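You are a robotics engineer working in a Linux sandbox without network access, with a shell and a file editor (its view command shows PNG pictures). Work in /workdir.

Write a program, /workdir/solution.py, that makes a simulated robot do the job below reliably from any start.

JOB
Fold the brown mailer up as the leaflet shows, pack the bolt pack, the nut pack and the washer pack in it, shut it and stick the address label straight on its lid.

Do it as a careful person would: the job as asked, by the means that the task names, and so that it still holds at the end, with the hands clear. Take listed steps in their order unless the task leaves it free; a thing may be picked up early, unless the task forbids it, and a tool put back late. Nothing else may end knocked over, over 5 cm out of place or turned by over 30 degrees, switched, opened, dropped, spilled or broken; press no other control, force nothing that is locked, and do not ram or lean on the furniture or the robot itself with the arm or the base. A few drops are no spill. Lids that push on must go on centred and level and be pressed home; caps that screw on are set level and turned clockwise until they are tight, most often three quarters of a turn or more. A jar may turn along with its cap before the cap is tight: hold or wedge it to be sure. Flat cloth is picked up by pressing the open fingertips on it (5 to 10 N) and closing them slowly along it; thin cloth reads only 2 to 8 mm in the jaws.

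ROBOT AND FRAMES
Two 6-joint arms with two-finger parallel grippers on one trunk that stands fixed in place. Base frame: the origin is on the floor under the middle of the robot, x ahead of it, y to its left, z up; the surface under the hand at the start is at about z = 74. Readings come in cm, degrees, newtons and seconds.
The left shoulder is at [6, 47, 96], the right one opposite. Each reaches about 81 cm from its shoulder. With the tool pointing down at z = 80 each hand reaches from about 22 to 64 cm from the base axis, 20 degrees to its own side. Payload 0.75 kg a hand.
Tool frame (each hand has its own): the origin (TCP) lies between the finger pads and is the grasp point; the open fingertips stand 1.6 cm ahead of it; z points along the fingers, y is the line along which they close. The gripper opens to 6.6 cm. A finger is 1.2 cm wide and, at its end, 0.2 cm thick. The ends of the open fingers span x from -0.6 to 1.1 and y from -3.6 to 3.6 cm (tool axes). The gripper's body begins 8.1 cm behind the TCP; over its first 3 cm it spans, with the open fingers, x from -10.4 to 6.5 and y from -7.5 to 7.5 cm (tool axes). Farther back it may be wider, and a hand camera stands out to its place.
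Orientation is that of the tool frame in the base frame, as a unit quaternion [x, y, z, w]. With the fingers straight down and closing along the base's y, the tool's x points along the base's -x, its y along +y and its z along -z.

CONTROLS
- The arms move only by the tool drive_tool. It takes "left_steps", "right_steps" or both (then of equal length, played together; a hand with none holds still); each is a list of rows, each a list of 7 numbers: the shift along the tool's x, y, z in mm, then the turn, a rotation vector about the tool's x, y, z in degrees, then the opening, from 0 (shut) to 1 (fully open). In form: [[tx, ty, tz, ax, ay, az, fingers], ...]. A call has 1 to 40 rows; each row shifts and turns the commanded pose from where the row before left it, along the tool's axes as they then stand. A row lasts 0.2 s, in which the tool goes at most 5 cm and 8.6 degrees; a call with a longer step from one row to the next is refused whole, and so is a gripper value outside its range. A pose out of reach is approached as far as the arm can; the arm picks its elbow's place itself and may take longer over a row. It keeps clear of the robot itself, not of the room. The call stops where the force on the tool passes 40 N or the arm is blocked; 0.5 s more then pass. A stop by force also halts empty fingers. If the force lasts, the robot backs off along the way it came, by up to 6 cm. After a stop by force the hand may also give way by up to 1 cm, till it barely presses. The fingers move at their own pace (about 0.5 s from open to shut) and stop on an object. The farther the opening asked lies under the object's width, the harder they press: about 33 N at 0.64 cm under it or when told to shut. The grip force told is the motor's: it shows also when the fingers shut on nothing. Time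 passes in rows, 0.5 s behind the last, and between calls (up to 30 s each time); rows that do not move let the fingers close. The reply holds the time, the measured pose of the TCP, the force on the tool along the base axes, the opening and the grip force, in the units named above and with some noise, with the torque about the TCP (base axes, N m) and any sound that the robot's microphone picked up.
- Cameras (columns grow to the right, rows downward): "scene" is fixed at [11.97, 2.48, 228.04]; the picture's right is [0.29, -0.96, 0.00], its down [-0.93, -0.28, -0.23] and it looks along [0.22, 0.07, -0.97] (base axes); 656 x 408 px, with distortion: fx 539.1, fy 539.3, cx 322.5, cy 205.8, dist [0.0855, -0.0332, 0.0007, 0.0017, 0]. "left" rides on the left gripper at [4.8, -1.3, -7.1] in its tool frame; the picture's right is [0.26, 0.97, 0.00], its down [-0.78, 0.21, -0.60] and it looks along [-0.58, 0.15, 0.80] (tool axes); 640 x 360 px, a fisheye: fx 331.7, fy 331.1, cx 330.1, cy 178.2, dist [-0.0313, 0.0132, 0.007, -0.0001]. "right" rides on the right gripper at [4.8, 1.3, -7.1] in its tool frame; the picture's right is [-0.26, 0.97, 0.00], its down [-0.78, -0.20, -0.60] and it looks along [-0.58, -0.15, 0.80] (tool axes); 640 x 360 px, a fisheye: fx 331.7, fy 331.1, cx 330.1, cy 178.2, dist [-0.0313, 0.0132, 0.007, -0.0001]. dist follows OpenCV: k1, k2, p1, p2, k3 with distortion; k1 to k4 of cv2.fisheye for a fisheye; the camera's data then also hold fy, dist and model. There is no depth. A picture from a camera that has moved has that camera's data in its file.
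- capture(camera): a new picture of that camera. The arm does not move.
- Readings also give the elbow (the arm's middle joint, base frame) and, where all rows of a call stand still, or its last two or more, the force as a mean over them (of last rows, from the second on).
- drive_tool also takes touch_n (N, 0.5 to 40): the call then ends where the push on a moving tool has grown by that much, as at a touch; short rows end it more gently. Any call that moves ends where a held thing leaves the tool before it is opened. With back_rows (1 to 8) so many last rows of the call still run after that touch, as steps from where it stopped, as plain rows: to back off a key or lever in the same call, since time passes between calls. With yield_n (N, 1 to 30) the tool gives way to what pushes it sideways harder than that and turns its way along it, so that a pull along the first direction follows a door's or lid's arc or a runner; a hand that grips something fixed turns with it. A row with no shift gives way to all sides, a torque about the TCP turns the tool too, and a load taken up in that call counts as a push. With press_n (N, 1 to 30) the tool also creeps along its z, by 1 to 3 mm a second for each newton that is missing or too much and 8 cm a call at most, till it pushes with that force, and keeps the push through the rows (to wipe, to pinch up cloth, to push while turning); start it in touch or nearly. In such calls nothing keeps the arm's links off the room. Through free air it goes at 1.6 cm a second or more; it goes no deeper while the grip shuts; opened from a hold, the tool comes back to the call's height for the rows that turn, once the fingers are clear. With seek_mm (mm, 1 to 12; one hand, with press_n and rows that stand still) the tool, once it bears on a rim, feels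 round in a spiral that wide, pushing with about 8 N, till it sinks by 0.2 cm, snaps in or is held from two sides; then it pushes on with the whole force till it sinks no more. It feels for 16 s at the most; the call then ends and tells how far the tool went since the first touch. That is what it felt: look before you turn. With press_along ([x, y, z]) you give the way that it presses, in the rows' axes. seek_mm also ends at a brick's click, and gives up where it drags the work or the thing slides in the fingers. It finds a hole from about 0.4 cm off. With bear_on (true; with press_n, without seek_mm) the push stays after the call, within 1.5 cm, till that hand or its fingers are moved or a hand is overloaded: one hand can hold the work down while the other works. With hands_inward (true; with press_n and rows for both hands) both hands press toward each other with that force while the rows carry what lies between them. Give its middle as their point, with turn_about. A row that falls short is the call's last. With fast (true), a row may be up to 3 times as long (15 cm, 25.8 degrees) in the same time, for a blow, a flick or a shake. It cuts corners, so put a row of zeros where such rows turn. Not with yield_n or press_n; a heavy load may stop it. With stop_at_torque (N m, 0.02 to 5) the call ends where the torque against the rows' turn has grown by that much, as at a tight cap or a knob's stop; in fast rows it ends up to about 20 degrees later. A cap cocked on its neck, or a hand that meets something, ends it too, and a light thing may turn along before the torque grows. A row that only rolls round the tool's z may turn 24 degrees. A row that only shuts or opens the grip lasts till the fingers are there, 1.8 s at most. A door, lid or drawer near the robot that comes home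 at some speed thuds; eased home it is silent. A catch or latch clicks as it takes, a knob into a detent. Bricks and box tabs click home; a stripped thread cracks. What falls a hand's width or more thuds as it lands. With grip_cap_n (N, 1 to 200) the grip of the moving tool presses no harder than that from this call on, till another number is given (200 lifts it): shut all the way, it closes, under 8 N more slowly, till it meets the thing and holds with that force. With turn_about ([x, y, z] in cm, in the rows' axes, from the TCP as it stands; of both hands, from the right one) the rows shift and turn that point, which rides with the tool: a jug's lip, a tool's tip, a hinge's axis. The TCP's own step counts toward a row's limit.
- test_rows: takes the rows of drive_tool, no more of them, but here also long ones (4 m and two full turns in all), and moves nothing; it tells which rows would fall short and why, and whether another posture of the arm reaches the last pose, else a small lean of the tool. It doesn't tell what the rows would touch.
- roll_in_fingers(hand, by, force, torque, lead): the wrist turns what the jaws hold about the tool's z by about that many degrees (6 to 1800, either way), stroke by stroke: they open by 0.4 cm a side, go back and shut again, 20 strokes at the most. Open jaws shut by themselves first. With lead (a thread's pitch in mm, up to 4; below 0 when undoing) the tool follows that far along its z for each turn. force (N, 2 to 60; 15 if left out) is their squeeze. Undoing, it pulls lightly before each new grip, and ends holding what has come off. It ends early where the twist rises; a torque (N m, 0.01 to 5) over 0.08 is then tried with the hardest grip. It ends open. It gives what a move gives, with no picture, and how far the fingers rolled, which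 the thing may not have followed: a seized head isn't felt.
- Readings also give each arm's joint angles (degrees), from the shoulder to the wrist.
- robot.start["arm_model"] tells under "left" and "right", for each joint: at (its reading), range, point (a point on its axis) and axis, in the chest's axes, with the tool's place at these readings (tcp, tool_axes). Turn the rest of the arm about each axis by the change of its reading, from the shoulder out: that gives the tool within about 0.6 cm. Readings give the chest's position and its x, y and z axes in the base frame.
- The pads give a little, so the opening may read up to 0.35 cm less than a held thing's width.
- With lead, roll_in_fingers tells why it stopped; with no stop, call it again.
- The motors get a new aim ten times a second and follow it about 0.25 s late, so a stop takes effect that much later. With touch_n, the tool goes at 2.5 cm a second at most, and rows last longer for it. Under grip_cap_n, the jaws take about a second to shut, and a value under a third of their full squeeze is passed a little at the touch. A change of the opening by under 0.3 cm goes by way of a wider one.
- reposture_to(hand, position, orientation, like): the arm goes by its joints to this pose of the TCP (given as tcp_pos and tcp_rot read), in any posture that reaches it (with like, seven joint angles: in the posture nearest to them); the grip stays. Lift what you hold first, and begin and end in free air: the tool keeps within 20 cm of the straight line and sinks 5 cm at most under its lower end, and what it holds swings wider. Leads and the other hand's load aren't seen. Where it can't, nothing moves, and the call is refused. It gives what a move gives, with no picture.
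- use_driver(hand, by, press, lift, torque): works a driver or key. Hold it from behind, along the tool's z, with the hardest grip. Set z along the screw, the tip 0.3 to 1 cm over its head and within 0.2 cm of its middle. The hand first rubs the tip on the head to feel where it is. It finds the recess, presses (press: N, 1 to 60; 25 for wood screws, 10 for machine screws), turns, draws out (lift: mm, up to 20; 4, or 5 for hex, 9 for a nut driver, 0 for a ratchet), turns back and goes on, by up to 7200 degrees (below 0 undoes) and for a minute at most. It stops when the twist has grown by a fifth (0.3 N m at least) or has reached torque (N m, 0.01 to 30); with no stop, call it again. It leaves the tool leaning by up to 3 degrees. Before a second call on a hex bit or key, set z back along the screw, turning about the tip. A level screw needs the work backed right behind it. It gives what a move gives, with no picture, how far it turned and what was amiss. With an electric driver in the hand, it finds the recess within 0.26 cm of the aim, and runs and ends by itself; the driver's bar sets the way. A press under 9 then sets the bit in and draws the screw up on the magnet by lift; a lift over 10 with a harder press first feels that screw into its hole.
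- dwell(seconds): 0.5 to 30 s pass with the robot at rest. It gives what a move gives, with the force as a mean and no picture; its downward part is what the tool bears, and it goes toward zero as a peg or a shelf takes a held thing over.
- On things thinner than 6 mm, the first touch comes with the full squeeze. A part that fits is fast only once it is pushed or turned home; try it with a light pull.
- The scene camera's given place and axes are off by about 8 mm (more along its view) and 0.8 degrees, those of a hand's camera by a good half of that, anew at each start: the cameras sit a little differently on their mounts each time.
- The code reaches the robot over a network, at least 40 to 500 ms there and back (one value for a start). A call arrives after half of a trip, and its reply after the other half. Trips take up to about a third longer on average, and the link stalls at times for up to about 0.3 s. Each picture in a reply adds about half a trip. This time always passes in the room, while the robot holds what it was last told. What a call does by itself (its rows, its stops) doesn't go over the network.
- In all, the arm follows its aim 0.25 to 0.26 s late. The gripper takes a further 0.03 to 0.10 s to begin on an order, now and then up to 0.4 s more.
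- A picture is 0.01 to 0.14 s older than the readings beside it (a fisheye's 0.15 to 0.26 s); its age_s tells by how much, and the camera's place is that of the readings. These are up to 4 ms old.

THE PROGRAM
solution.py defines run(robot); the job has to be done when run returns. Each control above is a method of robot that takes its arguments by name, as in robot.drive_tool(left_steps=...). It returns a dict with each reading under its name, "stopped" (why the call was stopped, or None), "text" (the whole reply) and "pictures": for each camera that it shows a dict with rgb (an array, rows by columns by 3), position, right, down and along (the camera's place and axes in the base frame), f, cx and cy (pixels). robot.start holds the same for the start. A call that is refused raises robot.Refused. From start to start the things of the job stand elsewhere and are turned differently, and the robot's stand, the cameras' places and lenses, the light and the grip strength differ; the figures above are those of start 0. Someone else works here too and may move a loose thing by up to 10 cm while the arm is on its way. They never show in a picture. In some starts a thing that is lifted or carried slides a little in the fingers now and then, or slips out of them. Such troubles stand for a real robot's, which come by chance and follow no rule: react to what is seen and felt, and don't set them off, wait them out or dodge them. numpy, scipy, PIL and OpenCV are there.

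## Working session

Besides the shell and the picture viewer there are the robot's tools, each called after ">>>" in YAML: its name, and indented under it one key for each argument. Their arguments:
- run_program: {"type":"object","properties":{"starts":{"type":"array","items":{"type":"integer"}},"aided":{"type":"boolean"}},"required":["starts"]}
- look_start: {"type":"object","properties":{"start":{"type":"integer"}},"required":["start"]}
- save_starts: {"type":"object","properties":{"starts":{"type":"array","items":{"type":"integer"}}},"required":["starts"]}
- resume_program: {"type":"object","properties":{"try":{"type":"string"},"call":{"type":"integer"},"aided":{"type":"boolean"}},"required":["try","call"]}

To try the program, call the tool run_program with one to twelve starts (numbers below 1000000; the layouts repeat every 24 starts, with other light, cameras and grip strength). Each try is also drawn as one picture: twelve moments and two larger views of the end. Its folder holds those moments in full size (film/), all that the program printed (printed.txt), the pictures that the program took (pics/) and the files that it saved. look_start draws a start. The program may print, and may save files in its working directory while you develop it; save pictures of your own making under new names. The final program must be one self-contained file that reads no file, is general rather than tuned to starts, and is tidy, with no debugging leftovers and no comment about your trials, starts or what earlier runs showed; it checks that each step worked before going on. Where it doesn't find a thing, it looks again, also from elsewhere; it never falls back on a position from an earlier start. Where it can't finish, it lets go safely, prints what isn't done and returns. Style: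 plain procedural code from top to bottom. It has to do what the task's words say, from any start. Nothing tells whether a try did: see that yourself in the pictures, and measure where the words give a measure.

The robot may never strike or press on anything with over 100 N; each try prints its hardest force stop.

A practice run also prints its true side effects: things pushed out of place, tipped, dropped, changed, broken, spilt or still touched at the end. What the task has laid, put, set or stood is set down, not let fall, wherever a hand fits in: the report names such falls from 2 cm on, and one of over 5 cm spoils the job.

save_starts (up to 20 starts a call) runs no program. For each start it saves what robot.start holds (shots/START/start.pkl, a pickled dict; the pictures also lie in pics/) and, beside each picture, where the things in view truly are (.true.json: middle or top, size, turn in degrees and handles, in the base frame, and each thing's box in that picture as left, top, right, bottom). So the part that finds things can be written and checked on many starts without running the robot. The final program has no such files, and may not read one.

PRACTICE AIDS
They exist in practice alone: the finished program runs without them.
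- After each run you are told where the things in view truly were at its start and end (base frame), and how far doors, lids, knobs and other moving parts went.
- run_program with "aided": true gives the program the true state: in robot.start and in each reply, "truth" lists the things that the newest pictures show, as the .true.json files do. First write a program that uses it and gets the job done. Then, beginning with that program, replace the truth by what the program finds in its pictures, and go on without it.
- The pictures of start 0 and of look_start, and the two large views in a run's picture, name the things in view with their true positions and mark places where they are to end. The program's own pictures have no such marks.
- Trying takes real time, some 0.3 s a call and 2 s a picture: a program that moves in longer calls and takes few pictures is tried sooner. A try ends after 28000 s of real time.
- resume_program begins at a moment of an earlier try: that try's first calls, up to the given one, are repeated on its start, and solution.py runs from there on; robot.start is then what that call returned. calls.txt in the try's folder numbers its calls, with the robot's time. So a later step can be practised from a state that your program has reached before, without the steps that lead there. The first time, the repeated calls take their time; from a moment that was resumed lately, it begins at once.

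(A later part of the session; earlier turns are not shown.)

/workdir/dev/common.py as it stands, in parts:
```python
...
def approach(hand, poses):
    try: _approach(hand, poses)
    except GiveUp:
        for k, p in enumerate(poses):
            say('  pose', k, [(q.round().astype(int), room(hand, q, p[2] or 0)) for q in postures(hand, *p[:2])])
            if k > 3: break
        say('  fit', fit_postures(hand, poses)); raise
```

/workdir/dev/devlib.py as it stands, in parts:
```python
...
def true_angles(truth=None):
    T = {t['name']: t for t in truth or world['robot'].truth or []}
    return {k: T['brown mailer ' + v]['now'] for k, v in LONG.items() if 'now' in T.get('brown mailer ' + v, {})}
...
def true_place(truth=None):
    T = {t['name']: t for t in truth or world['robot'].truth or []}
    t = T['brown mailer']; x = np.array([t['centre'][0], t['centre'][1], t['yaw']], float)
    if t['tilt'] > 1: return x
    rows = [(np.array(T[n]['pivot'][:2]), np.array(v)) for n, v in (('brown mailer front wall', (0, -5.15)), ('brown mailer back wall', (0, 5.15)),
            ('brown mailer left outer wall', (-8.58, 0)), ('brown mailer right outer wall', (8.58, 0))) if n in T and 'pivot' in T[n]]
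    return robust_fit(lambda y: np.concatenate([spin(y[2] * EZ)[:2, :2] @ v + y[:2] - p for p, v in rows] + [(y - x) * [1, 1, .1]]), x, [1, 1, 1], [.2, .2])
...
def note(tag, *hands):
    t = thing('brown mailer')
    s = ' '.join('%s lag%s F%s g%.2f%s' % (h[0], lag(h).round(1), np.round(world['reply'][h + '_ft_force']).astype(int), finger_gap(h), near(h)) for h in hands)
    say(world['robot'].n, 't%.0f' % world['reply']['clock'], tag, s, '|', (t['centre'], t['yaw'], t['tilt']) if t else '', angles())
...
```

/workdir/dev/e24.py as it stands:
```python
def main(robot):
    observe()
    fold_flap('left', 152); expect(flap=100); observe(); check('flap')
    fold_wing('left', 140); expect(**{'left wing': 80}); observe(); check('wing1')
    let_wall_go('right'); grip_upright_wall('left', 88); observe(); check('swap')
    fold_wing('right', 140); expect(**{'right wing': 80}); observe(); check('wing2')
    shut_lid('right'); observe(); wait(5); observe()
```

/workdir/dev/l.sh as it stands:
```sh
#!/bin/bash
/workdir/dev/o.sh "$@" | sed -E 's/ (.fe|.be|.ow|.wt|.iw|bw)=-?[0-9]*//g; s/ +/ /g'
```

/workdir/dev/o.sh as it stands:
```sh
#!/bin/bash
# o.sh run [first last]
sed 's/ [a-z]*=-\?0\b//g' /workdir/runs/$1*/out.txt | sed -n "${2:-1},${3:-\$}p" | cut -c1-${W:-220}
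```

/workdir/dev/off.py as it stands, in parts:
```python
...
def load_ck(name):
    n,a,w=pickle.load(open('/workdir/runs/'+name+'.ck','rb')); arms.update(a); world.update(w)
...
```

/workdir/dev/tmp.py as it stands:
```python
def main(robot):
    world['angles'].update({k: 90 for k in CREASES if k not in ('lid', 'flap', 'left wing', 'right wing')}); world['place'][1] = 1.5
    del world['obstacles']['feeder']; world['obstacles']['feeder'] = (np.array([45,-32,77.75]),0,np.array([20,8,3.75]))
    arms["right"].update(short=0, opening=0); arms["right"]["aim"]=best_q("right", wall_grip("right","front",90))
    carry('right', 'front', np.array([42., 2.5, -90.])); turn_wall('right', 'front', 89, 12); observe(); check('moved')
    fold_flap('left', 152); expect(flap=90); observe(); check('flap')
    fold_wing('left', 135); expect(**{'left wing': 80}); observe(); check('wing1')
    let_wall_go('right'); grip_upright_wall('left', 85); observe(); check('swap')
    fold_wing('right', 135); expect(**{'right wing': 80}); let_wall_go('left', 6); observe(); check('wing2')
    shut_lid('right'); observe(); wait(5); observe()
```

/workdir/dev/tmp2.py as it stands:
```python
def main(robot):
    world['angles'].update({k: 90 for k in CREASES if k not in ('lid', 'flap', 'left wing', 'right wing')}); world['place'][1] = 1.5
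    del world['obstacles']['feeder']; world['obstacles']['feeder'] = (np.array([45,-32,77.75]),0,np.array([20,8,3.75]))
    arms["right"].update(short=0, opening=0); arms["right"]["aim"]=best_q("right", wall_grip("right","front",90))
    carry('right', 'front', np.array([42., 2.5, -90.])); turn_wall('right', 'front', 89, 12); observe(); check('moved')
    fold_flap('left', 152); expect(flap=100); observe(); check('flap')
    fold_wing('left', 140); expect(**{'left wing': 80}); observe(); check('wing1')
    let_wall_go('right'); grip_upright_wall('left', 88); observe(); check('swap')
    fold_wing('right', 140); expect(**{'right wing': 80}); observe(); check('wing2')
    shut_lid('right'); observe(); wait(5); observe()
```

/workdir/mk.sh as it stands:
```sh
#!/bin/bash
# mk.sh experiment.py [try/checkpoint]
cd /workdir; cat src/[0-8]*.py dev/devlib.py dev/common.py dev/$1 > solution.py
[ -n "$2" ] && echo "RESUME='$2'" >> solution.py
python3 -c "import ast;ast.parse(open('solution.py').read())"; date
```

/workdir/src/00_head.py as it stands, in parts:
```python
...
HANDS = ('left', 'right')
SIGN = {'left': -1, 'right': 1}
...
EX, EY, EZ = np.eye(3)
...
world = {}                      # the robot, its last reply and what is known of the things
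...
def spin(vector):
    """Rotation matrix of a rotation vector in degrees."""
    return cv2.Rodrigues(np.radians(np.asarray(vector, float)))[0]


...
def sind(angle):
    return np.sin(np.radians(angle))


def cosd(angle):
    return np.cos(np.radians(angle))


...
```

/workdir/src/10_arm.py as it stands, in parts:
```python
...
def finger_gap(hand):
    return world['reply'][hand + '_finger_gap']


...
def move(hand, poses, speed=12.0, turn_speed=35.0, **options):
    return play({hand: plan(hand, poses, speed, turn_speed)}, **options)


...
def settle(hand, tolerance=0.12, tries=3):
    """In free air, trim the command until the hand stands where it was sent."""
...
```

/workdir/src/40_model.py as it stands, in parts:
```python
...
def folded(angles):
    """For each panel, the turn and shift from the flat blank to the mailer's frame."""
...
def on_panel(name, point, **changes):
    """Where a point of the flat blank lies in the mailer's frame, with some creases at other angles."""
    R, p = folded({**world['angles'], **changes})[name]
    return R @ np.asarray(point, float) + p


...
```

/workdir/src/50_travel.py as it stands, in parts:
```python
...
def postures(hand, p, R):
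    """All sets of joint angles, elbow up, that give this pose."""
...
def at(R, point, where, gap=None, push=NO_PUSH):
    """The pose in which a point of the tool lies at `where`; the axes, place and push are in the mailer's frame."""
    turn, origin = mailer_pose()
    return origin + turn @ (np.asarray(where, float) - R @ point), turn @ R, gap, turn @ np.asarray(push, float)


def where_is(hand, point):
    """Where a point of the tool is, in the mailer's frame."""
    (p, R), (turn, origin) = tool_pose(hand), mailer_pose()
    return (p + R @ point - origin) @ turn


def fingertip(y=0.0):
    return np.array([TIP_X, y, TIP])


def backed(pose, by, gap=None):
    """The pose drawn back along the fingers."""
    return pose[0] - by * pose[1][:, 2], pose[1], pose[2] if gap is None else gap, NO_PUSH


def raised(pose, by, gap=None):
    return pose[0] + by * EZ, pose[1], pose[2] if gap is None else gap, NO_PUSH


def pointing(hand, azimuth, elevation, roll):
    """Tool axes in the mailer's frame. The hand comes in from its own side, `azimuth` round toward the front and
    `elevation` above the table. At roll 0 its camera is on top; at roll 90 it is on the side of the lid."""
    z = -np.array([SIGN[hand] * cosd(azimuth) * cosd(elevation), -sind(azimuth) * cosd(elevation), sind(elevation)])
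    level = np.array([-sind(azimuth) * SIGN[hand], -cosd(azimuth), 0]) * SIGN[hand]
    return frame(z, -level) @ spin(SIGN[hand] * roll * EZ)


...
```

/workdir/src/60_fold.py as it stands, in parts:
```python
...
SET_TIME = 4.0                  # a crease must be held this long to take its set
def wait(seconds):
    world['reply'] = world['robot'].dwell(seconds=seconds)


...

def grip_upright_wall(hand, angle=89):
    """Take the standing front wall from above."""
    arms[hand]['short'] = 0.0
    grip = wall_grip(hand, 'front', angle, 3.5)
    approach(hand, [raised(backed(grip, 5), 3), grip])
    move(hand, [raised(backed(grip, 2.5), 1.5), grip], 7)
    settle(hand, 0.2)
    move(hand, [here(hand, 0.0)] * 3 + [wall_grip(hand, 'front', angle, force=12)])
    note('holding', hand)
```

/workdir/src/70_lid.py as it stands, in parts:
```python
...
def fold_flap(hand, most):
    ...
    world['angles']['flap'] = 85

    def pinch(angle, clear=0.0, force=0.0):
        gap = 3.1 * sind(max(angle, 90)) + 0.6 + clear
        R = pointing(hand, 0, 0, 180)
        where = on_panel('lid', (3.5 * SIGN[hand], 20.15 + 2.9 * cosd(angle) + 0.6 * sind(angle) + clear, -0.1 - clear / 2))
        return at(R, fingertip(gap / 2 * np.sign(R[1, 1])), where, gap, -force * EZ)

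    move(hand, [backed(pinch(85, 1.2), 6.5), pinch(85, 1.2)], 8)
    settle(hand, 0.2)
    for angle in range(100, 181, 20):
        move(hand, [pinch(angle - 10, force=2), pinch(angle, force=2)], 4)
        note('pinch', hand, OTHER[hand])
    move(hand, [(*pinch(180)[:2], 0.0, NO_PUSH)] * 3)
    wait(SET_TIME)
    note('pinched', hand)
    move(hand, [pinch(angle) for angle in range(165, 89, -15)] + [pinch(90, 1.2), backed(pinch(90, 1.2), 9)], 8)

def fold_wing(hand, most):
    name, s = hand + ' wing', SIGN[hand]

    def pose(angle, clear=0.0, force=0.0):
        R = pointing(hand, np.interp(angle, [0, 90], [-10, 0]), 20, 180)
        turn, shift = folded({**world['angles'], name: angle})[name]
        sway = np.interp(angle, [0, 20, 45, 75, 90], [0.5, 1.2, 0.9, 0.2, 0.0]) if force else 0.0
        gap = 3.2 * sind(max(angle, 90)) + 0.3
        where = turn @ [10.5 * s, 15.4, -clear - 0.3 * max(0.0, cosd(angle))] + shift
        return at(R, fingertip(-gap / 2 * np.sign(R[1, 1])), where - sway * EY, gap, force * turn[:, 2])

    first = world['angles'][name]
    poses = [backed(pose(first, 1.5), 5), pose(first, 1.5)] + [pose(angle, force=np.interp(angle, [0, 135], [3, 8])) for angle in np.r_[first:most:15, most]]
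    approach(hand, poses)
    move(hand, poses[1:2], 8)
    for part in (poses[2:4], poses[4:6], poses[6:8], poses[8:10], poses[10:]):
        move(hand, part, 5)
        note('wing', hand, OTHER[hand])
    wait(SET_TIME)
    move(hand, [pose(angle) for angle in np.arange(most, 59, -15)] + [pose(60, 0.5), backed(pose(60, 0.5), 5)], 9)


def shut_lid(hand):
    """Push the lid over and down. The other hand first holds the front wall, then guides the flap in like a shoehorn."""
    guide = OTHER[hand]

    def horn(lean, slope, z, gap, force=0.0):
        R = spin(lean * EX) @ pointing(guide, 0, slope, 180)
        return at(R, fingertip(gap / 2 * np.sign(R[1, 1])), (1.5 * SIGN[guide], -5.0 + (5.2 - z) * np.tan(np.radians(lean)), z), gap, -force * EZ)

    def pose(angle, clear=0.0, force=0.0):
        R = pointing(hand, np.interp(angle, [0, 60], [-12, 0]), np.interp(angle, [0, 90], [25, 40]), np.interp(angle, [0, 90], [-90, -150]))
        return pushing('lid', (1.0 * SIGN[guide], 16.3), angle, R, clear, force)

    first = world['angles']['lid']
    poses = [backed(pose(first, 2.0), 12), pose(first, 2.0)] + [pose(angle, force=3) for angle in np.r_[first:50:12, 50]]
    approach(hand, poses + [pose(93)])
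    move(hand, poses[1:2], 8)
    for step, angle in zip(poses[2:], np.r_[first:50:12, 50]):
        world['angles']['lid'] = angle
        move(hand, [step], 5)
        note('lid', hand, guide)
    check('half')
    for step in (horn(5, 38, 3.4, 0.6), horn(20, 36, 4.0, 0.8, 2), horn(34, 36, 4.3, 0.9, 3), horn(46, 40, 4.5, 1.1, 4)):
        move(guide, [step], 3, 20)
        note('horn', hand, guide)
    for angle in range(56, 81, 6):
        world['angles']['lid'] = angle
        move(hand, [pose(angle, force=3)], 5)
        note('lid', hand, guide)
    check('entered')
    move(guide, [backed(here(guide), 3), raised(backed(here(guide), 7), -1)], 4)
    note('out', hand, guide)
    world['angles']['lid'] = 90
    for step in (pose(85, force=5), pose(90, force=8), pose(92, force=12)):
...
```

```bash
cd /workdir && cat dev/off.py | head -40; ls runs/046*/film; cat > /tmp/a.py <<'E'
exec(open('/workdir/dev/off.py').read())
for run,ck,ns in (('046_start20','flap',range(209,218)),('045_start20','flap',range(199,209))):
    load_ck(run+'/'+ck); log=pickle.load(open('/workdir/runs/'+run+'/log.pkl','rb'))
    for e in log:
        if e['n'] in ns:
            world['reply']=e['r']; g=finger_gap('left'); T={t['name']:t for t in e['r'].get('truth') or []}
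            print(e['n'],e['name'],e['r']['clock'],where_is('left',fingertip(g/2)).round(2),where_is('left',fingertip(-g/2)).round(2),{k:round(v) for k,v in true_angles(e['r'].get('truth')).items() if k in('lid','left wing','flap')} if T else '')
E
python3 /tmp/a.py
```

```text
# offline: load the library with a saved start
import pickle, glob, sys, numpy as np
src=''.join(open(f).read() for f in sorted(glob.glob('/workdir/src/[0-8]*.py')))+open('/workdir/dev/devlib.py').read()
exec(compile(src,'lib','exec'),globals())
class Fake:
    def __init__(s,start): s.start=start; s.Refused=Exception
    def reposture_to(s,**k): return dict(s.start,stopped=None,text='')
def load_start(n): set_up_arms(Fake(pickle.load(open(f'/workdir/shots/{n}/start.pkl','rb'))))
def load_ck(name):
    n,a,w=pickle.load(open('/workdir/runs/'+name+'.ck','rb')); arms.update(a); world.update(w)
def show(im,name='m'): cv2.imwrite(f'/workdir/v/{name}.png',np.ascontiguousarray(im[:,:,::-1]))
def load_log(run): return pickle.load(open(f'/workdir/runs/{run}/log.pkl','rb'))
def pics_of(log,cal=False):
    out=[]; last=log[0]['r']
    for l in log:
        if l['name']=='capture':
            c=l['k']['camera']; p=dict(l['r']['pictures'][c],camera=c,n=l['n'],truth=l['r'].get('truth'),cal=l['cal'],world=l['world'],reply=last)
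            if c in HANDS:
                world['reply']=last; p['q']=read_joints(c)
            out.append(p)
        elif l['name']!='test_rows': last=l['r']
    return out
00_365s.png
01_385s.png
02_385s.png
03_406s.png
04_406s.png
05_429s.png
06_429s.png
07_452s.png
08_452s.png
09_477s.png
10_477s.png
11_479s.png
209 drive_tool 421.3 [-12.92   5.13  16.79] [-12.85   1.59  16.8 ] {'left wing': -14}
210 reposture_to 422.7 [-13.88  12.97  12.13] [-14.49   9.49  12.12] {'left wing': -14}
211 drive_tool 424.1 [-9.37 12.01 10.41] [-9.98  8.52 10.42] {'lid': -1, 'left wing': -14}
212 drive_tool 425.4 [-9.63  8.83 10.1 ] [-10.29   5.38  10.13] {'left wing': 11}
213 drive_tool 426.6 [-9.51  6.7  10.24] [-9.98  3.22 10.27] {'left wing': 20}
214 drive_tool 427.6 [-8.31  6.07 10.89] [-8.55  2.6  10.88] {'lid': 15, 'left wing': 29}
215 drive_tool 428.6 [-7.59  6.79 11.06] [-7.58  3.31 11.04] {'lid': 14, 'left wing': 18}
216 drive_tool 430.5 [-5.62  7.62 11.28] [-5.52  5.24 11.27] {'lid': 6, 'flap': 84, 'left wing': 19}
217 dwell 435.1 [-5.58  7.63 11.27] [-5.48  5.25 11.26] {'lid': 6, 'flap': 84, 'left wing': 19}
199 drive_tool 401.3 [-14.2    1.99  13.46] [-14.2    1.97  16.97] {'left wing': -14}
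200 reposture_to 402.5 [-13.69   6.58  24.43] [-13.72   3.64  26.34] {'lid': 0}
201 reposture_to 403.7 [-14.03  12.75  12.18] [-14.63   9.3   12.18] {'left wing': -14}
202 drive_tool 405.1 [-9.51 12.07 10.42] [-10.13   8.61  10.4 ] {'lid': 0, 'left wing': -14}
203 drive_tool 406.3 [-9.85  8.8  10.02] [-10.49   5.38  10.04] {'left wing': 10}
204 drive_tool 407.6 [-9.64  6.04 10.28] [-10.08   2.61  10.3 ] {'left wing': 26}
205 drive_tool 408.6 [-8.37  4.55 10.45] [-8.64  1.13 10.46] {'lid': 12, 'left wing': 68}
206 drive_tool 409.6 [-6.32  4.6  10.58] [-6.4   1.12 10.59] {'lid': 2, 'flap': 84, 'left wing': 118}
207 drive_tool 411.1 [-4.96  6.33 11.16] [-4.93  3.98 11.16] {'lid': -4, 'flap': 84, 'left wing': 144}
208 dwell 415.7 [-4.97  6.56 11.13] [-4.92  3.97 11.13] {'lid': -3, 'flap': 84, 'left wing': 142}
```

```bash
cd /workdir && python3 - <<'E'
s=open('src/70_lid.py').read()
a=s.index("    def pinch(angle"); b=s.index("    move(hand, [backed(pinch(85")
s=s[:a]+'''    def pinch(angle, clear=0.0, force=0.0):
        behind = np.interp(angle, [120, 150], [1.2, 0.1])
        gap = 3.0 * sind(max(angle, 90)) + 0.5 + behind
        R = pointing(hand, 0, 0, 180)
        where = on_panel('lid', (3.5 * SIGN[hand], 20.15 + 2.9 * cosd(angle) + 0.6 * sind(angle) + clear, -behind))
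        return at(R, fingertip(gap / 2 * np.sign(R[1, 1])), where, gap, -force * EZ)

'''+s[b:]
a=s.index("def fold_wing"); b=s.index("def shut_lid")
s=s[:a]+'''def fold_wing(hand, most):
    """The front finger sweeps the wing round; the rear one backs the lid when the wing is past square."""
    name, s = hand + ' wing', SIGN[hand]

    def pose(angle, clear=0.0, force=0.0):
        R = pointing(hand, np.interp(angle, [0, 90], [-10, 0]), 20, 180)
        turn, shift = folded({**world['angles'], name: angle})[name]
        sway = np.interp(angle, [0, 20, 50, 80, 100], [0.2, 0.6, 0.6, 0.3, 0.0]) if force else 0.0
        gap = 3.0 * sind(max(angle, 90)) + np.interp(angle, [100, 130], [1.2, 0.3])
        where = turn @ [10.5 * s, 14.3, -clear - 0.3 * max(0.0, cosd(angle))] + shift
        return at(R, fingertip(-gap / 2 * np.sign(R[1, 1])), where - sway * EY, gap, force * turn[:, 2])

    first = world['angles'][name]
    poses = [backed(pose(first, 1.5), 5), pose(first, 1.5)] + [pose(angle, force=3) for angle in np.r_[20:most:20, most]]
    approach(hand, poses)
    move(hand, poses[1:2], 8)
    for step in poses[2:]:
        move(hand, [step], 5)
        note('wing', hand)
        settle(hand, 0.25, 2)
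        note('   ', hand)
    wait(SET_TIME)
    move(hand, [pose(angle) for angle in np.arange(most, 59, -15)] + [pose(60, 0.5), backed(pose(60, 0.5), 5)], 9)


'''+s[b:]
open('src/70_lid.py','w').write(s)
E
cat > /tmp/b.py <<'E'
exec(open('/workdir/dev/opt.py').read())
world['place']=np.array([42,2.5,-90.])
for guide in HANDS:
  for lean in (0,10,20,30,40,50):
    print(guide,lean,[ (sl,[tuple(q[3:].round().astype(int).tolist()) for q in postures(guide,*at(spin(lean * EX) @ pointing(guide, 0, sl, 180),fingertip(),(1.5*SIGN[guide],-4.6,4.4))[:2])][:1]) for sl in (30,40,55,70,85)])
E
python3 /tmp/b.py
```

```text
left 0 [(30, [(105, 45, -144)]), (40, [(90, 36, -127)]), (55, [(52, 31, -88)]), (70, [(20, 41, -55)]), (85, [(3, 59, -39)])]
left 10 [(30, [(116, 43, -161)]), (40, [(105, 30, -148)]), (55, [(59, 19, -98)]), (70, [(9, 30, -47)]), (85, [(-7, 50, -30)])]
left 20 [(30, [(-52, -43, 1)]), (40, [(-54, -29, 6)]), (55, [(87, 8, -130)]), (70, [(-12, 20, -27)]), (85, [(-22, 42, -16)])]
left 30 [(30, [(140, 45, 163)]), (40, [(147, 31, 161)]), (55, [(-2, -10, -43)]), (70, [(-55, 16, 13)]), (85, [(-41, 39, 2)])]
left 40 [(30, [(150, 49, 147)]), (40, [(163, 37, 140)]), (55, [(-159, 21, 111)]), (70, [(-91, 23, 49)]), (85, [(-60, 40, 21)])]
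left 50 [(30, [(158, 55, 133)]), (40, [(-6, -46, -55)]), (55, [(-153, 34, 102)]), (70, [(-108, 33, 65)]), (85, [(-76, 45, 37)])]
right 0 [(30, [(105, 41, -138)]), (40, [(86, 33, -118)]), (55, [(45, 32, -76)]), (70, [(17, 46, -48)]), (85, [(3, 68, -35)])]
right 10 [(30, [(117, 38, -156)]), (40, [(101, 26, -139)]), (55, [(45, 20, -80)]), (70, [(6, 35, -40)]), (85, [(-7, 58, -28)])]
right 20 [(30, [(-50, -37, 4)]), (40, [(124, 23, -167)]), (55, [(47, 8, -86)]), (70, [(-13, 26, -24)]), (85, [(-20, 50, -17)])]
right 30 [(30, [(142, 39, 165)]), (40, [(150, 25, 162)]), (55, [(-148, 5, 106)]), (70, [(-44, 22, 4)]), (85, [(-36, 46, -2)])]
right 40 [(30, [(154, 43, 148)]), (40, [(168, 31, 139)]), (55, [(-142, 17, 96)]), (70, [(-75, 25, 34)]), (85, [(-53, 45, 14)])]
right 50 [(30, [(162, 49, 133)]), (40, [(-1, -39, -57)]), (55, [(-141, 30, 92)]), (70, [(-95, 33, 52)]), (85, [(-69, 49, 28)])]
```

```bash
cd /workdir && python3 - <<'E'
s=open('src/60_fold.py').read()
s=s.replace("def grip_upright_wall(hand, angle=89):","def grip_upright_wall(hand, angle=89, then=()):").replace("approach(hand, [raised(backed(grip, 5), 3), grip])","approach(hand, [raised(backed(grip, 5), 3), grip, *then])")
open('src/60_fold.py','w').write(s)
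s=open('src/70_lid.py').read()
a=s.index("    def horn("); b=s.index("    def pose(angle",a)
s=s[:a]+s[b:]
s=s.replace("def shut_lid(hand):",'''def shoehorn(hand):
    """Poses that take the hand from its grip on the front wall to a loose hold, leaning out, with one finger inside."""
    poses = []
    for lean, slope, z, gap, force in ((5, 36, 3.4, 0.6, 0), (20, 36, 4.0, 0.8, 2), (34, 36, 4.3, 0.9, 3), (46, 40, 4.5, 1.1, 4)):
        R = spin(lean * EX) @ pointing(hand, 0, slope, 180)
        where = (1.5 * SIGN[hand], -5.0 + (5.2 - z) * np.tan(np.radians(lean)), z)
        poses.append(at(R, fingertip(gap / 2 * np.sign(R[1, 1])), where, gap, -force * EZ))
    return poses


def shut_lid(hand):''')
s=re.sub(r"for step in \(horn.*\):","for step in shoehorn(guide):",s) if (re:=__import__('re')) else s
s=s.replace("np.interp(angle, [0, 60], [-12, 0])","np.interp(angle, [0, 60], [-18, -3])").replace("(1.0 * SIGN[guide], 16.3)","(0.0, 16.8)")
open('src/70_lid.py','w').write(s)
E
sed -i "s/grip_upright_wall('left', 88)/grip_upright_wall('left', 88, shoehorn('left'))/" dev/e24.py
(head -5 dev/tmp.py; tail -n +3 dev/e24.py) > dev/tmp2.py && ./mk.sh e24.py 045_start20/moved && python3 dev/dry.py tmp2.py 42 | grep -v fold_flap
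```

```text
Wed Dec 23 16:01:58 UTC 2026
r carry carry 6 [  45   42   98   87   32 -120] q4min 31 right top -0.3 right inner -0.3 right outer -0.0 right front ear 0.0 front 0.1
r turn_wall turn_wall 4 [  45   42   99   88   31 -122] q4min 30 front 0.1 right top 0.2 right inner 0.2 right outer 0.3 right front ear 0.5
l fold_wing fold_wing 2 [  24   43   97   95   59 -137] q4min 59 left wing 0.6
l fold_wing fold_wing 1 [  25   43   96   96   59 -137] q4min 58 left wing 0.3 lid 0.6
l fold_wing fold_wing 10 [  13   40   99   84   69 -136] q4min 58 left wing 0.3 lid 0.6
r let_wall_go let_wall_go 12 [  39   25  111   77   36 -114] q4min 30 right top 0.2 right inner 0.2 right outer 0.3 front 0.6 right front ear 0.6
l grip_upright_wall grip_upright_wall 6 [ 41  37 108 -86 -33  47] q4min 33 left wing -0.0 left top 0.3 left inner 0.3 left outer 0.4
l grip_upright_wall grip_upright_wall 6 [ 41  37 108 -86 -33  47] q4min 33 left wing -0.0 front 0.1 left top 0.2 left inner 0.2 left outer 0.3 left front ear 0.6
r swing_to fold_wing 8 [  17   52   74   77   73 -122] q4min 73 FEEDER 0.6
r fold_wing fold_wing 4 [  22   55   71   80   69 -122] q4min 69 FEEDER 0.8
r fold_wing fold_wing 2 [  30   46   91   97   55 -133] q4min 55 right wing 0.6
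r fold_wing fold_wing 1 [  31   46   89   97   54 -132] q4min 54 right wing 0.3 lid 0.6
r fold_wing fold_wing 10 [  19   42   95   87   65 -133] q4min 54 right wing 0.3 lid 0.6 FEEDER 0.8
r swing_to shut_lid 1 [  19   42   95   87   65 -133] q4min 64 FEEDER 0.8
r swing_to shut_lid 8 [ 21  56  49  66  81 -13] q4min 64 FEEDER 0.8
r shut_lid shut_lid 8 [32 66 40 68 71 -9] q4min 71 lid 0.4
r shut_lid shut_lid 2 [ 33  60  51  70  69 -14] q4min 68 lid 0.1 flap 0.2 right wing 0.5
r shut_lid shut_lid 2 [ 34  55  61  71  63 -24] q4min 62 lid 0.3 flap 0.5 right wing 0.6
r shut_lid shut_lid 2 [ 36  50  69  72  57 -34] q4min 57 lid 0.5
r shut_lid shut_lid 2 [ 37  47  75  74  52 -43] q4min 51 lid 0.6
l shut_lid shut_lid 3 [ 41  39 109 -74 -37  32] q4min 34 flap -1.0 left wing -0.6 front 0.2 lid 0.3 left top 0.3 left outer 0.4 left inner 0.4 left front ear 0.6
l shut_lid shut_lid 4 [ 44  37 115 -51 -35   2] q4min 34 flap -1.0 left wing -0.7 lid 0.3 front 0.4 left top 0.6 left inner 0.6
l shut_lid shut_lid 4 [ 47  37 119 -30 -39 -27] q4min 35 flap -1.0 left wing -0.2 lid 0.4 front 0.5
l shut_lid shut_lid 4 [ 51  38 121 -10 -43 -50] q4min 39 flap -0.4 front 0.6 left wing 0.6
l shut_lid shut_lid 9 [ 50  30 135 -11 -49 -51] q4min 43 lid -0.2 flap -0.2 left wing 0.7
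time 115.2
```

```bash
cd /workdir && sed -i 's/np.r_\[first:50:12, 50\]/np.r_[first:42:12, 42]/g; s/range(56, 81, 6)/range(50, 81, 6)/' src/70_lid.py && ./mk.sh e24.py 045_start20/moved && python3 dev/dry.py tmp2.py 42 | grep 'l shut'
```

```text
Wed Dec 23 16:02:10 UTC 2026
l shut_lid shut_lid 3 [ 41  39 109 -74 -37  32] q4min 34 flap -0.8 left wing -0.5 front 0.2 lid 0.3 left top 0.3 left outer 0.4 left inner 0.4 left front ear 0.6
l shut_lid shut_lid 4 [ 44  37 115 -51 -35   2] q4min 34 flap -1.0 left wing -0.2 lid 0.3 front 0.4 left top 0.6 left inner 0.6
l shut_lid shut_lid 4 [ 47  37 119 -30 -39 -27] q4min 35 flap -0.1 left wing 0.3 lid 0.4 front 0.5
l shut_lid shut_lid 4 [ 51  38 121 -10 -43 -50] q4min 39 front 0.6 flap 0.6 left wing 0.7
l shut_lid shut_lid 9 [ 50  30 135 -11 -49 -51] q4min 43 lid -0.2 flap -0.2 left wing 0.7
```

>>> resume_program:
  try: "045_start20"
  call: 187
  aided: true

```text
start 20: the program ran to its end; ended at 498 s after 77 calls; force stops 0; side effects: sp box front is still touched; sp box left roll is still touched; picture: runs/047_start20/film.png
truly, at the start (base frame, cm): brown mailer middle [40.9, -0.7, 74.1], turned -88.0 degrees; bolt pack middle [57.6, 14.9, 75.0], turned 19.0 degrees; brown mailer inside top [41.3, -0.7, 74.3], turned -88.0 degrees; nut pack middle [45.2, 23.0, 74.9], turned 88.0 degrees; washer pack middle [64.6, 41.4, 74.9], turned 117.0 degrees; address label middle [50.4, -29.4, 81.5], turned -93.0 degrees; brown mailer right front ear middle [33.7, -11.4, 74.1], turned to -0.0 degrees (shut 90.0, open 0.0); brown mailer front wall middle [33.3, -0.9, 74.1], turned to 0.0 degrees (shut 90.0, open 0.0); brown mailer left front ear middle [33.1, 9.5, 74.1], turned to -0.0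 degrees (shut 90.0, open 0.0); brown mailer right outer wall middle [41.2, -11.8, 74.1], turned to -0.0 degrees (shut 90.0, open 0.0); brown mailer left inner wall middle [40.4, 16.0, 74.1], turned to 0.0 degrees (shut 90.0, open 0.0); brown mailer left wall top middle [40.5, 13.2, 74.1], turned to -0.0 degrees (shut 90.0, open 0.0); brown mailer right wall top middle [41.3, -14.6, 74.1], turned to -0.0 degrees (shut 90.0, open 0.0); brown mailer left outer wall middle [40.6, 10.4, 74.1], turned to -0.0 degrees (shut 90.0, open 0.0); brown mailer right inner wall middle [41.3, -17.4, 74.1], turned to 0.0 degrees (shut 90.0, open 0.0); brown mailer right back ear middle [48.7, -11.0, 74.1], turned to 0.0 degrees (shut 90.0, open 0.0)
truly, at the end (base frame, cm): brown mailer middle [41.1, 2.6, 74.2], turned -83.0 degrees; bolt pack middle [57.7, 18.6, 75.0], turned -1.0 degrees; brown mailer inside top [41.5, 2.6, 74.3], turned -83.0 degrees; nut pack middle [49.1, 25.9, 74.9], turned 66.0 degrees; washer pack middle [64.6, 41.4, 74.9], turned 117.0 degrees; address label middle [50.4, -29.4, 81.5], turned -93.0 degrees; brown mailer front wall middle [36.0, 2.0, 76.6], turned to 90.7 degrees (shut 90.0, open 0.0); brown mailer left front ear middle [37.2, 10.4, 76.5], turned to 89.4 degrees (shut 90.0, open 0.0); brown mailer left inner wall middle [40.2, 10.4, 76.7], turned to 84.3 degrees (shut 90.0, open 0.0); brown mailer left wall top middle [40.1, 10.8, 79.1], turned to 94.9 degrees (shut 90.0, open 0.0); brown mailer right lid wing middle [46.2, -5.1, 84.3], turned to 62.1 degrees (shut 90.0, open 0.0); brown mailer left outer wall middle [40.1, 11.1, 76.7], turned to 89.4 degrees (shut 90.0, open 0.0); brown mailer right wall top middle [42.1, -5.6, 79.1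], turned to 94.3 degrees (shut 90.0, open 0.0); brown mailer right back ear middle [45.2, -5.2, 76.7], turned to 89.4 degrees (shut 90.0, open 0.0); brown mailer back wall middle [46.4, 3.3, 76.7], turned to 85.2 degrees (shut 90.0, open 0.0); brown mailer right outer wall middle [42.2, -5.9, 76.7], turned to 89.4 degrees (shut 90.0, open 0.0)
truly, parts that move: brown mailer right front ear turns from 90 (shut) to 0 (open) degrees: -0 at the start, -0 to 89.4 on the way, 89.4 at the end; brown mailer front wall turns from 90 (shut) to 0 (open) degrees: 0 at the start, 0 to 91.4 on the way, 90.7 at the end; brown mailer left front ear turns from 90 (shut) to 0 (open) degrees: -0 at the start, -0 to 89.8 on the way, 89.4 at the end; brown mailer right outer wall turns from 90 (shut) to 0 (open) degrees: -0 at the start, -0 to 89.5 on the way, 89.4 at the end; brown mailer left inner wall turns from 90 (shut) to 0 (open) degrees: 0 at the start, 0 to 98 on the way, 84.3 at the end; brown mailer left wall top turns from 90 (shut) to 0 (open) degrees: -0 at the start, -0 to 94.9 on the way, 94.9 at the end; brown mailer right wall top turns from 90 (shut) to 0 (open) degrees: -0 at the start, -0 to 94.6 on the way, 94.3 at the end; brown mailer left outer wall turns from 90 (shut) to 0 (open) degrees: -0 at the start, -0 to 89.9 on the way, 89.4 at the end
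 "solution.py", line 1311, in approach
    try: _approach(hand, poses)
         ~~~~~~~~~^^^^^^^^^^^^^
  File "solution.py", line 754, in approach
    raise GiveUp('the %s hand finds no way to %s' % (hand, np.round(poses[0][0], 1)))
<run_path>.GiveUp: the right hand finds no way to [54.6 -7.5 91.9]
```

```bash
cd /workdir && dev/l.sh 047 7
```

```text
198 t400 rolled l lag[0.1 0. 0. ] F[ 7 -4 -7] g1.51 | ([41.8, 2.0, 74.2], -91.0, 1) fw=89 tf=84 llw=-14
201 t406 pinch l lag[ 0.2 -0.1 0.2] F[-7 2 7] g4.67 r lag[-0. 0. 0.1] F[1 1 9] g0.19 | ([41.7, 2.0, 74.1], -91.0, 0) fw=88 tf=84 llw=-13
202 t408 pinch l lag[ 0.6 -0.1 1.1] F[-4 2 11] g4.37 r lag[-0. 0. 0.1] F[ 1 2 10] g0.19 | ([41.7, 2.0, 74.1], -91.0, 0) fw=88 l=-3 tf=88 llw=-13
203 t409 pinch l lag[ 0.9 -0.1 1.9] F[-2 2 14] g4.29 r lag[-0. 0. 0.1] F[ 1 0 10] g0.19 | ([41.7, 2.0, 74.1], -91.0, 0) fw=88 l=-4 tf=89 llw=-13
204 t410 pinch l lag[ 1. -0.1 2.5] F[-2 1 17] g4.29 r lag[-0. 0. 0.1] F[ 1 1 10] g0.19 | ([41.7, 2.0, 74.1], -91.0, 0) fw=88 l=-6 tf=92 llw=-13
205 t411 pinch l lag[ 1. -0.1 2.7] F[-3 0 17] g4.29 r lag[-0. 0. 0.1] F[ 1 1 10] g0.19 | ([41.7, 2.0, 74.1], -91.0, 0) fw=88 l=-10 tf=96 llw=-13
207 t417 pinched l lag[ 1.1 -0.1 2.7] F[ 2 -1 14] g4.29 | ([41.7, 2.0, 74.1], -91.0, 0) fw=88 l=-10 tf=96 llw=-13
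208 t420 observed | ([41.7, 2.0, 74.2], -91.0, 0) fw=88 llw=-12
CHECK flap call 208 t 420.2
212 t425 wing l lag[-0.2 -0.3 -0.2] F[13 -2 -7] g4.19 | ([41.7, 2.0, 74.3], -91.0, 1) fw=89 llw=16
214 t427 l lag[-0.3 -0.3 0.1] F[11 -2 -8] g4.19 | ([41.6, 2.1, 74.3], -90.0, 1) fw=89 llw=14
215 t428 wing l lag[ 0.1 0.2 -0.1] F[13 -1 -6] g4.16 | ([41.6, 2.1, 74.3], -90.0, 2) fw=89 llw=17
215 t428 l lag[ 0.1 0.2 -0.1] F[13 -1 -6] g4.16 | ([41.6, 2.1, 74.3], -90.0, 2) fw=89 llw=17
216 t429 wing l lag[0.4 0.5 0.1] F[12 0 -6] g4.16 | ([41.6, 2.1, 74.3], -90.0, 2) fw=89 llw=20
218 t431 l lag[0.2 0.2 0. ] F[-3 7 2] g4.16 | ([41.6, 2.1, 74.3], -90.0, 2) fw=89 l=9 llw=24
219 t432 wing l lag[0.6 0.6 0.1] F[12 3 -6] g4.16 | ([41.6, 2.1, 74.3], -90.0, 2) fw=89 l=9 llw=25
221 t434 l lag[0.4 0.3 0.1] F[-4 9 4] g4.13 | ([41.5, 2.1, 74.3], -90.0, 2) fw=89 l=12 llw=29
222 t435 wing l lag[0.6 0.5 0.3] F[-2 8 3] g4.13 | ([41.5, 2.1, 74.3], -90.0, 2) fw=90 l=15 llw=19
224 t437 l lag[0.3 0.1 0.3] F[4 8 7] g4.13 | ([41.5, 2.1, 74.3], -90.0, 1) fw=90 l=18 llw=19
225 t438 wing l lag[0.4 0.5 0.1] F[-4 11 6] g3.13 | ([41.5, 2.1, 74.2], -90.0, 1) fw=90 l=17 llw=20
227 t440 l lag[0.4 0.4 0. ] F[6 7 1] g3.13 | ([41.5, 2.0, 74.2], -90.0, 1) fw=90 l=18 llw=20
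228 t442 wing l lag[ 0.4 0.4 -0. ] F[-4 10 4] g2.16 | ([41.5, 2.0, 74.2], -90.0, 1) fw=90 l=15 llw=20
230 t444 l lag[ 0.3 0.3 -0.1] F[2 6 5] g2.16 | ([41.5, 2.0, 74.2], -90.0, 1) fw=90 l=16 llw=20
232 t451 observed | ([40.7, 2.6, 74.3], -87.0, 2) fw=91 l=7 llw=10
CHECK wing1 call 232 t 450.7
241 t468 holding l lag[ 0.2 -0.1 0.1] F[-1 -1 18] g0.32 | ([41.4, 2.8, 74.2], -81.0, 0) fw=91 rlw=-1
241 t468 observed | ([41.4, 2.8, 74.2], -81.0, 0) fw=91 rlw=-1
CHECK swap call 241 t 467.7
247 t476 wing r lag[-0.3 0.3 -0.2] F[14 4 -6] g4.13 | ([41.2, 2.7, 74.2], -82.0, 1) fw=91 rlw=14
249 t478 r lag[-0.2 0.2 -0.1] F[11 3 -6] g4.16 | ([41.2, 2.7, 74.2], -82.0, 1) fw=91 rlw=12
250 t479 wing r lag[ 0.2 -0.1 0. ] F[14 3 -8] g4.13 | ([41.1, 2.6, 74.3], -83.0, 1) fw=91 rlw=20
250 t479 r lag[ 0.2 -0.1 0. ] F[14 3 -8] g4.13 | ([41.1, 2.6, 74.3], -83.0, 1) fw=91 rlw=20
251 t480 wing r lag[ 0.3 -0.2 0.4] F[12 2 -5] g4.13 | ([41.1, 2.6, 74.3], -83.0, 1) fw=91 l=13 rlw=34
253 t482 r lag[0.1 0. 0.3] F[ 1 -4 4] g4.13 | ([41.1, 2.6, 74.3], -83.0, 1) fw=91 l=15 rlw=41
254 t483 wing r lag[ 0.8 -0.7 0.1] F[12 -2 -4] g4.16 | ([41.1, 2.6, 74.2], -83.0, 1) fw=91 l=15 rlw=44
255 t484 r lag[-0.1 0. -0.1] F[13 2 -6] g4.13 | ([41.1, 2.6, 74.2], -83.0, 1) fw=91 l=15 rlw=83
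256 t485 wing r lag[-0.4 0.4 0.1] F[-8 -8 4] g4.19 | ([41.1, 2.6, 74.2], -83.0, 1) fw=91 l=8 rlw=121
258 t487 r lag[-0.7 0.7 0.1] F[-10 -5 5] g4.21 | ([41.1, 2.6, 74.2], -83.0, 1) fw=91 l=5 rlw=120
259 t488 wing r lag[0. 0.1 0.1] F[-8 -6 6] g3.24 | ([41.1, 2.6, 74.2], -83.0, 0) fw=91 l=4 rlw=127
259 t488 r lag[0. 0.1 0.1] F[-8 -6 6] g3.24 | ([41.1, 2.6, 74.2], -83.0, 0) fw=91 l=4 rlw=127
260 t489 wing r lag[ 0.5 -0.3 0.1] F[-8 -5 3] g2.19 | ([41.1, 2.6, 74.2], -83.0, 0) fw=91 l=4 tf=84 rlw=140
262 t491 r lag[ 0.4 -0.2 0.1] F[ 2 -1 1] g2.21 | ([41.1, 2.6, 74.2], -83.0, 0) fw=91 l=4 tf=84 rlw=141
264 t498 observed | ([41.1, 2.6, 74.2], -83.0, 0) fw=91 rlw=62
CHECK wing2 call 264 t 498.4
 pose 0 []
 pose 1 []
 pose 2 [(array([ 33, 68, 35, 66, 75, -12]), (np.float64(-0.13242049559171784), 'lid')), (array([ 33, 68, 35, -114, -75, 168]), (np.float64(-0.13239102219739832), 'lid'))]
 pose 3 [(array([ 35, 59, 50, 67, 69, -24]), (np.float64(-1.0383741859157458), 'lid')), (array([ 35, 59, 50, -113, -69, 156]), (np.float64(-1.038391405234798), 'lid'))]
 pose 4 [(array([ 36, 54, 60, 67, 63, -35]), (np.float64(-0.9653463684697108), 'lid')), (array([ 36, 54, 61, -113, -63, 145]), (np.float64(-0.9653590482142895), 'lid'))]
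 fit []
Traceback (most recent call last):
 File "solution.py", line 1246, in run
 try: main(px)
 ~~~~^^^^
 File "solution.py", line 1323, in main
 shut_lid('right'); observe(); wait(5); observe()
 ~~~~~~~~^^^^^^^^^
 File "solution.py", line 1166, in shut_lid
 approach(hand, poses + [pose(93)])
 ~~~~~~~~^^^^^^^^^^^^^^^^^^^^^^^^^^
 File "solution.py", line 1311, in approach
 try: _approach(hand, poses)
 ~~~~~~~~~^^^^^^^^^^^^^
 File "solution.py", line 754, in approach
 raise GiveUp('the %s hand finds no way to %s' % (hand, np.round(poses[0][0], 1)))
<run_path>.GiveUp: the right hand finds no way to [54.6 -7.5 91.9]
```

```bash
cd /workdir; for r in 045 046 047; do echo $r; dev/o.sh $r | grep -o '^[0-9]* t[0-9]* [a-z]*\|bw=[0-9]*' | tr '\n' ' ' | grep -o '[0-9]* t[0-9]* [a-z]* bw=[0-9]*' | tr '\n' ';'; echo; done; cat > /tmp/a.py <<'E'
exec(open('/workdir/dev/off.py').read())
for run in ('045_start20','046_start20','047_start20'):
  for ck in ('moved','flap','wing1','swap','wing2'):
    try: load_ck(run+'/'+ck)
    except Exception: continue
    print(run,ck,{k:round(v) for k,v in world['angles'].items() if k in('back','lid','flap','left wing','right wing')},world['place'].round(1))
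E
python3 /tmp/a.py
```

```text
045
187 t374 observed bw=90;192 t383 flap bw=89;193 t385 flap bw=88;194 t387 flap bw=88;198 t400 observed bw=86;203 t406 wing bw=86;204 t408 wing bw=92;209 t418 observed bw=85;215 t429 holding bw=85;215 t429 observed bw=85;231 t456 horn bw=85;235 t462 lid bw=85;236 t463 lid bw=85;237 t464 lid bw=85;238 t465 lid bw=85;239 t466 lid bw=88;240 t467 lid bw=89;241 t467 lid bw=91;242 t468 lid bw=92;243 t469 lid bw=92;244 t470 lid bw=92;245 t473 out bw=92;248 t476 lid bw=92;249 t477 lid bw=92;250 t478 lid bw=92;
046
187 t374 observed bw=90;192 t383 flap bw=90;193 t385 flap bw=88;194 t387 flap bw=88;195 t389 flap bw=88;198 t400 rolled bw=85;201 t406 pinch bw=85;202 t408 pinch bw=85;203 t409 pinch bw=85;204 t410 pinch bw=85;205 t411 pinch bw=85;207 t417 pinched bw=85;208 t420 observed bw=85;212 t425 wing bw=85;213 t427 wing bw=92;216 t430 wing bw=92;218 t438 observed bw=92;224 t448 holding bw=92;224 t448 observed bw=92;229 t455 wing bw=92;235 t467 observed bw=85;239 t474 lid bw=86;240 t475 lid bw=91;241 t476 lid bw=92;242 t477 lid bw=92;243 t478 lid bw=92;244 t479 horn bw=92;
047
187 t374 observed bw=90;192 t383 flap bw=89;193 t385 flap bw=87;194 t387 flap bw=87;198 t400 rolled bw=85;201 t406 pinch bw=85;202 t408 pinch bw=85;203 t409 pinch bw=85;204 t410 pinch bw=85;205 t411 pinch bw=85;207 t417 pinched bw=85;208 t420 observed bw=85;212 t425 wing bw=87;214 t427  bw=87;215 t428 wing bw=89;215 t428  bw=89;216 t429 wing bw=92;232 t451 observed bw=92;241 t468 holding bw=91;241 t468 observed bw=91;247 t476 wing bw=92;249 t478  bw=92;250 t479 wing bw=92;250 t479  bw=92;264 t498 observed bw=85;
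045_start20 moved {'back': 90, 'lid': 0, 'flap': 0, 'left wing': 0, 'right wing': -1} [ 42.3   2.3 -90. ]
045_start20 flap {'back': 86, 'lid': 0, 'flap': 0, 'left wing': -14, 'right wing': -1} [ 42.4   2.1 -91. ]
045_start20 wing1 {'back': 85, 'lid': 0, 'flap': 0, 'left wing': 82, 'right wing': -1} [ 42.2   2.2 -90. ]
045_start20 swap {'back': 85, 'lid': 0, 'flap': 0, 'left wing': 82, 'right wing': -1} [ 42.4   2.  -89. ]
045_start20 wing2 {'back': 85, 'lid': 0, 'flap': 83, 'left wing': 81, 'right wing': 58} [ 43.    2.6 -84.8]
046_start20 flap {'back': 85, 'lid': 0, 'flap': 85, 'left wing': -14, 'right wing': -1} [ 42.4   2.1 -91.1]
046_start20 wing1 {'back': 92, 'lid': 2, 'flap': 85, 'left wing': 12, 'right wing': -1} [ 42.    2.3 -89. ]
046_start20 swap {'back': 92, 'lid': 2, 'flap': 85, 'left wing': 12, 'right wing': -1} [ 42.4   2.4 -84. ]
046_start20 wing2 {'back': 85, 'lid': 2, 'flap': 85, 'left wing': 12, 'right wing': 84} [ 42.3   2.  -86.8]
047_start20 flap {'back': 85, 'lid': 0, 'flap': 85, 'left wing': -12, 'right wing': -1} [ 42.4   2.1 -91. ]
047_start20 wing1 {'back': 92, 'lid': 7, 'flap': 85, 'left wing': 10, 'right wing': -1} [ 41.3   2.7 -87. ]
047_start20 swap {'back': 91, 'lid': 7, 'flap': 85, 'left wing': 10, 'right wing': -1} [ 42.    2.9 -81. ]
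047_start20 wing2 {'back': 85, 'lid': 7, 'flap': 85, 'left wing': 10, 'right wing': 62} [ 41.8   2.7 -83. ]
```

```bash
cd /workdir && cat > /tmp/a.py <<'E'
exec(open('/workdir/dev/off.py').read())
for run,ck,h,ns in (('045_start20','flap','left',range(203,209)),('045_start20','swap','right',range(220,228)),('046_start20','swap','right',range(229,236)),('047_start20','swap','right',range(247,265))):
    load_ck(run+'/'+ck); log=pickle.load(open('/workdir/runs/'+run+'/log.pkl','rb')); print(run,h)
    for e in log:
        if e['n'] in ns and e['r'].get('truth'):
            world['reply']=e['r']; g=finger_gap(h); T={t['name']:t for t in e['r']['truth']}
            if 'brown mailer' in T: world['place']=true_place(e['r']['truth'])+world['frame']
            a,b=sorted([where_is(h,fingertip(s*g/2)) for s in (1,-1)],key=lambda p:p[1])
            print(e['n'],'X %.1f u %.1f z %.1f  B u %.1f'%(abs(a[0]),5.15-a[1],a[2],5.15-b[1]),'tilt',T.get('brown mailer',{}).get('tilt'),{k:round(v) for k,v in true_angles(e['r'].get('truth')).items() if k in('lid',h+' wing','back')})
E
python3 /tmp/a.py
```

```text
045_start20 left
203 X 10.5 u -0.3 z 10.0  B u -3.7 tilt 1 {'back': 86, 'left wing': 10}
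204 X 9.9 u 2.2 z 10.3  B u -1.2 tilt 2 {'back': 92, 'left wing': 26}
205 X 8.5 u 3.6 z 10.5  B u 0.2 tilt 2 {'lid': 12, 'left wing': 68}
206 X 6.3 u 3.8 z 10.6  B u 0.3 tilt 2 {'lid': 2, 'left wing': 118}
207 X 4.8 u 0.9 z 11.2  B u -1.4 tilt 0 {'lid': -4, 'left wing': 144}
208 X 4.8 u 0.9 z 11.1  B u -1.7 tilt 0 {'lid': -3, 'left wing': 142}
045_start20 right
220 X 10.0 u 0.4 z 10.2  B u -2.9 tilt 4 {'lid': 0, 'right wing': 16}
221 X 8.6 u 3.3 z 10.4  B u -0.1 tilt 4 {'lid': 1, 'right wing': 75}
222 X 7.9 u 3.7 z 10.4  B u 0.3 tilt 3 {'lid': 1, 'right wing': 87}
223 X 7.3 u 3.3 z 10.6  B u -0.2 tilt 3 {'lid': -2, 'right wing': 95}
224 X 7.1 u 1.8 z 10.7  B u -0.8 tilt 2 {'lid': -6, 'right wing': 99}
225 X 7.0 u 1.7 z 10.8  B u -0.9 tilt 2 {'lid': -6, 'right wing': 102}
226 X 15.1 u 2.7 z 12.2  B u -0.8 tilt 2 {'back': 85, 'right wing': 58}
227 X 15.0 u 2.9 z 12.2  B u -0.6 tilt 0 {'right wing': 58}
046_start20 right
229 X 10.2 u 1.9 z 10.0  B u -1.5 tilt 2 {'back': 92, 'right wing': 14}
230 X 9.4 u 3.3 z 10.2  B u -0.1 tilt 2 {'lid': 12, 'right wing': 39}
231 X 7.3 u 4.1 z 10.1  B u 0.6 tilt 2 {'lid': 8, 'right wing': 100}
232 X 5.4 u 4.1 z 10.4  B u 0.7 tilt 2 {'lid': 1, 'right wing': 128}
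233 X 4.7 u 1.8 z 11.1  B u -0.5 tilt 0 {'lid': -3, 'right wing': 146}
234 X 4.7 u 1.6 z 11.2  B u -0.8 tilt 0 {'lid': -1, 'right wing': 144}
235 X 13.7 u 1.3 z 12.0  B u -2.1 tilt 1 {'back': 85, 'right wing': 84}
047_start20 right
247 X 10.0 u 1.8 z 9.0  B u -2.3 tilt 1 {'back': 92, 'right wing': 14}
248 X 10.0 u 1.8 z 9.0  B u -2.3 tilt 1 {'back': 92, 'right wing': 13}
249 X 10.0 u 1.7 z 9.1  B u -2.4 tilt 1 {'back': 92, 'right wing': 12}
250 X 9.9 u 2.2 z 9.1  B u -1.9 tilt 1 {'back': 92, 'right wing': 20}
251 X 9.3 u 2.7 z 9.3  B u -1.4 tilt 1 {'lid': 13, 'right wing': 34}
252 X 9.1 u 2.6 z 9.4  B u -1.5 tilt 1 {'lid': 13, 'right wing': 34}
253 X 9.0 u 2.9 z 9.2  B u -1.2 tilt 1 {'lid': 15, 'right wing': 41}
254 X 8.7 u 2.6 z 8.9  B u -1.5 tilt 1 {'lid': 15, 'right wing': 44}
255 X 7.9 u 3.4 z 8.8  B u -0.8 tilt 1 {'lid': 15, 'right wing': 83}
256 X 6.4 u 3.6 z 8.9  B u -0.6 tilt 1 {'lid': 8, 'right wing': 121}
257 X 6.0 u 3.9 z 8.9  B u -0.3 tilt 1 {'lid': 7, 'right wing': 123}
258 X 6.1 u 3.9 z 9.0  B u -0.3 tilt 1 {'lid': 5, 'right wing': 120}
259 X 5.8 u 2.9 z 9.0  B u -0.3 tilt 0 {'lid': 4, 'right wing': 127}
260 X 5.3 u 1.8 z 9.1  B u -0.4 tilt 0 {'lid': 4, 'right wing': 140}
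261 X 5.2 u 1.9 z 9.0  B u -0.3 tilt 0 {'lid': 4, 'right wing': 140}
262 X 5.2 u 1.9 z 9.0  B u -0.3 tilt 0 {'lid': 4, 'right wing': 141}
263 X 5.2 u 2.0 z 9.0  B u -0.2 tilt 0 {'lid': 5, 'right wing': 141}
264 X 13.9 u 2.2 z 10.1  B u -2.0 tilt 0 {'back': 85, 'right wing': 62}
```

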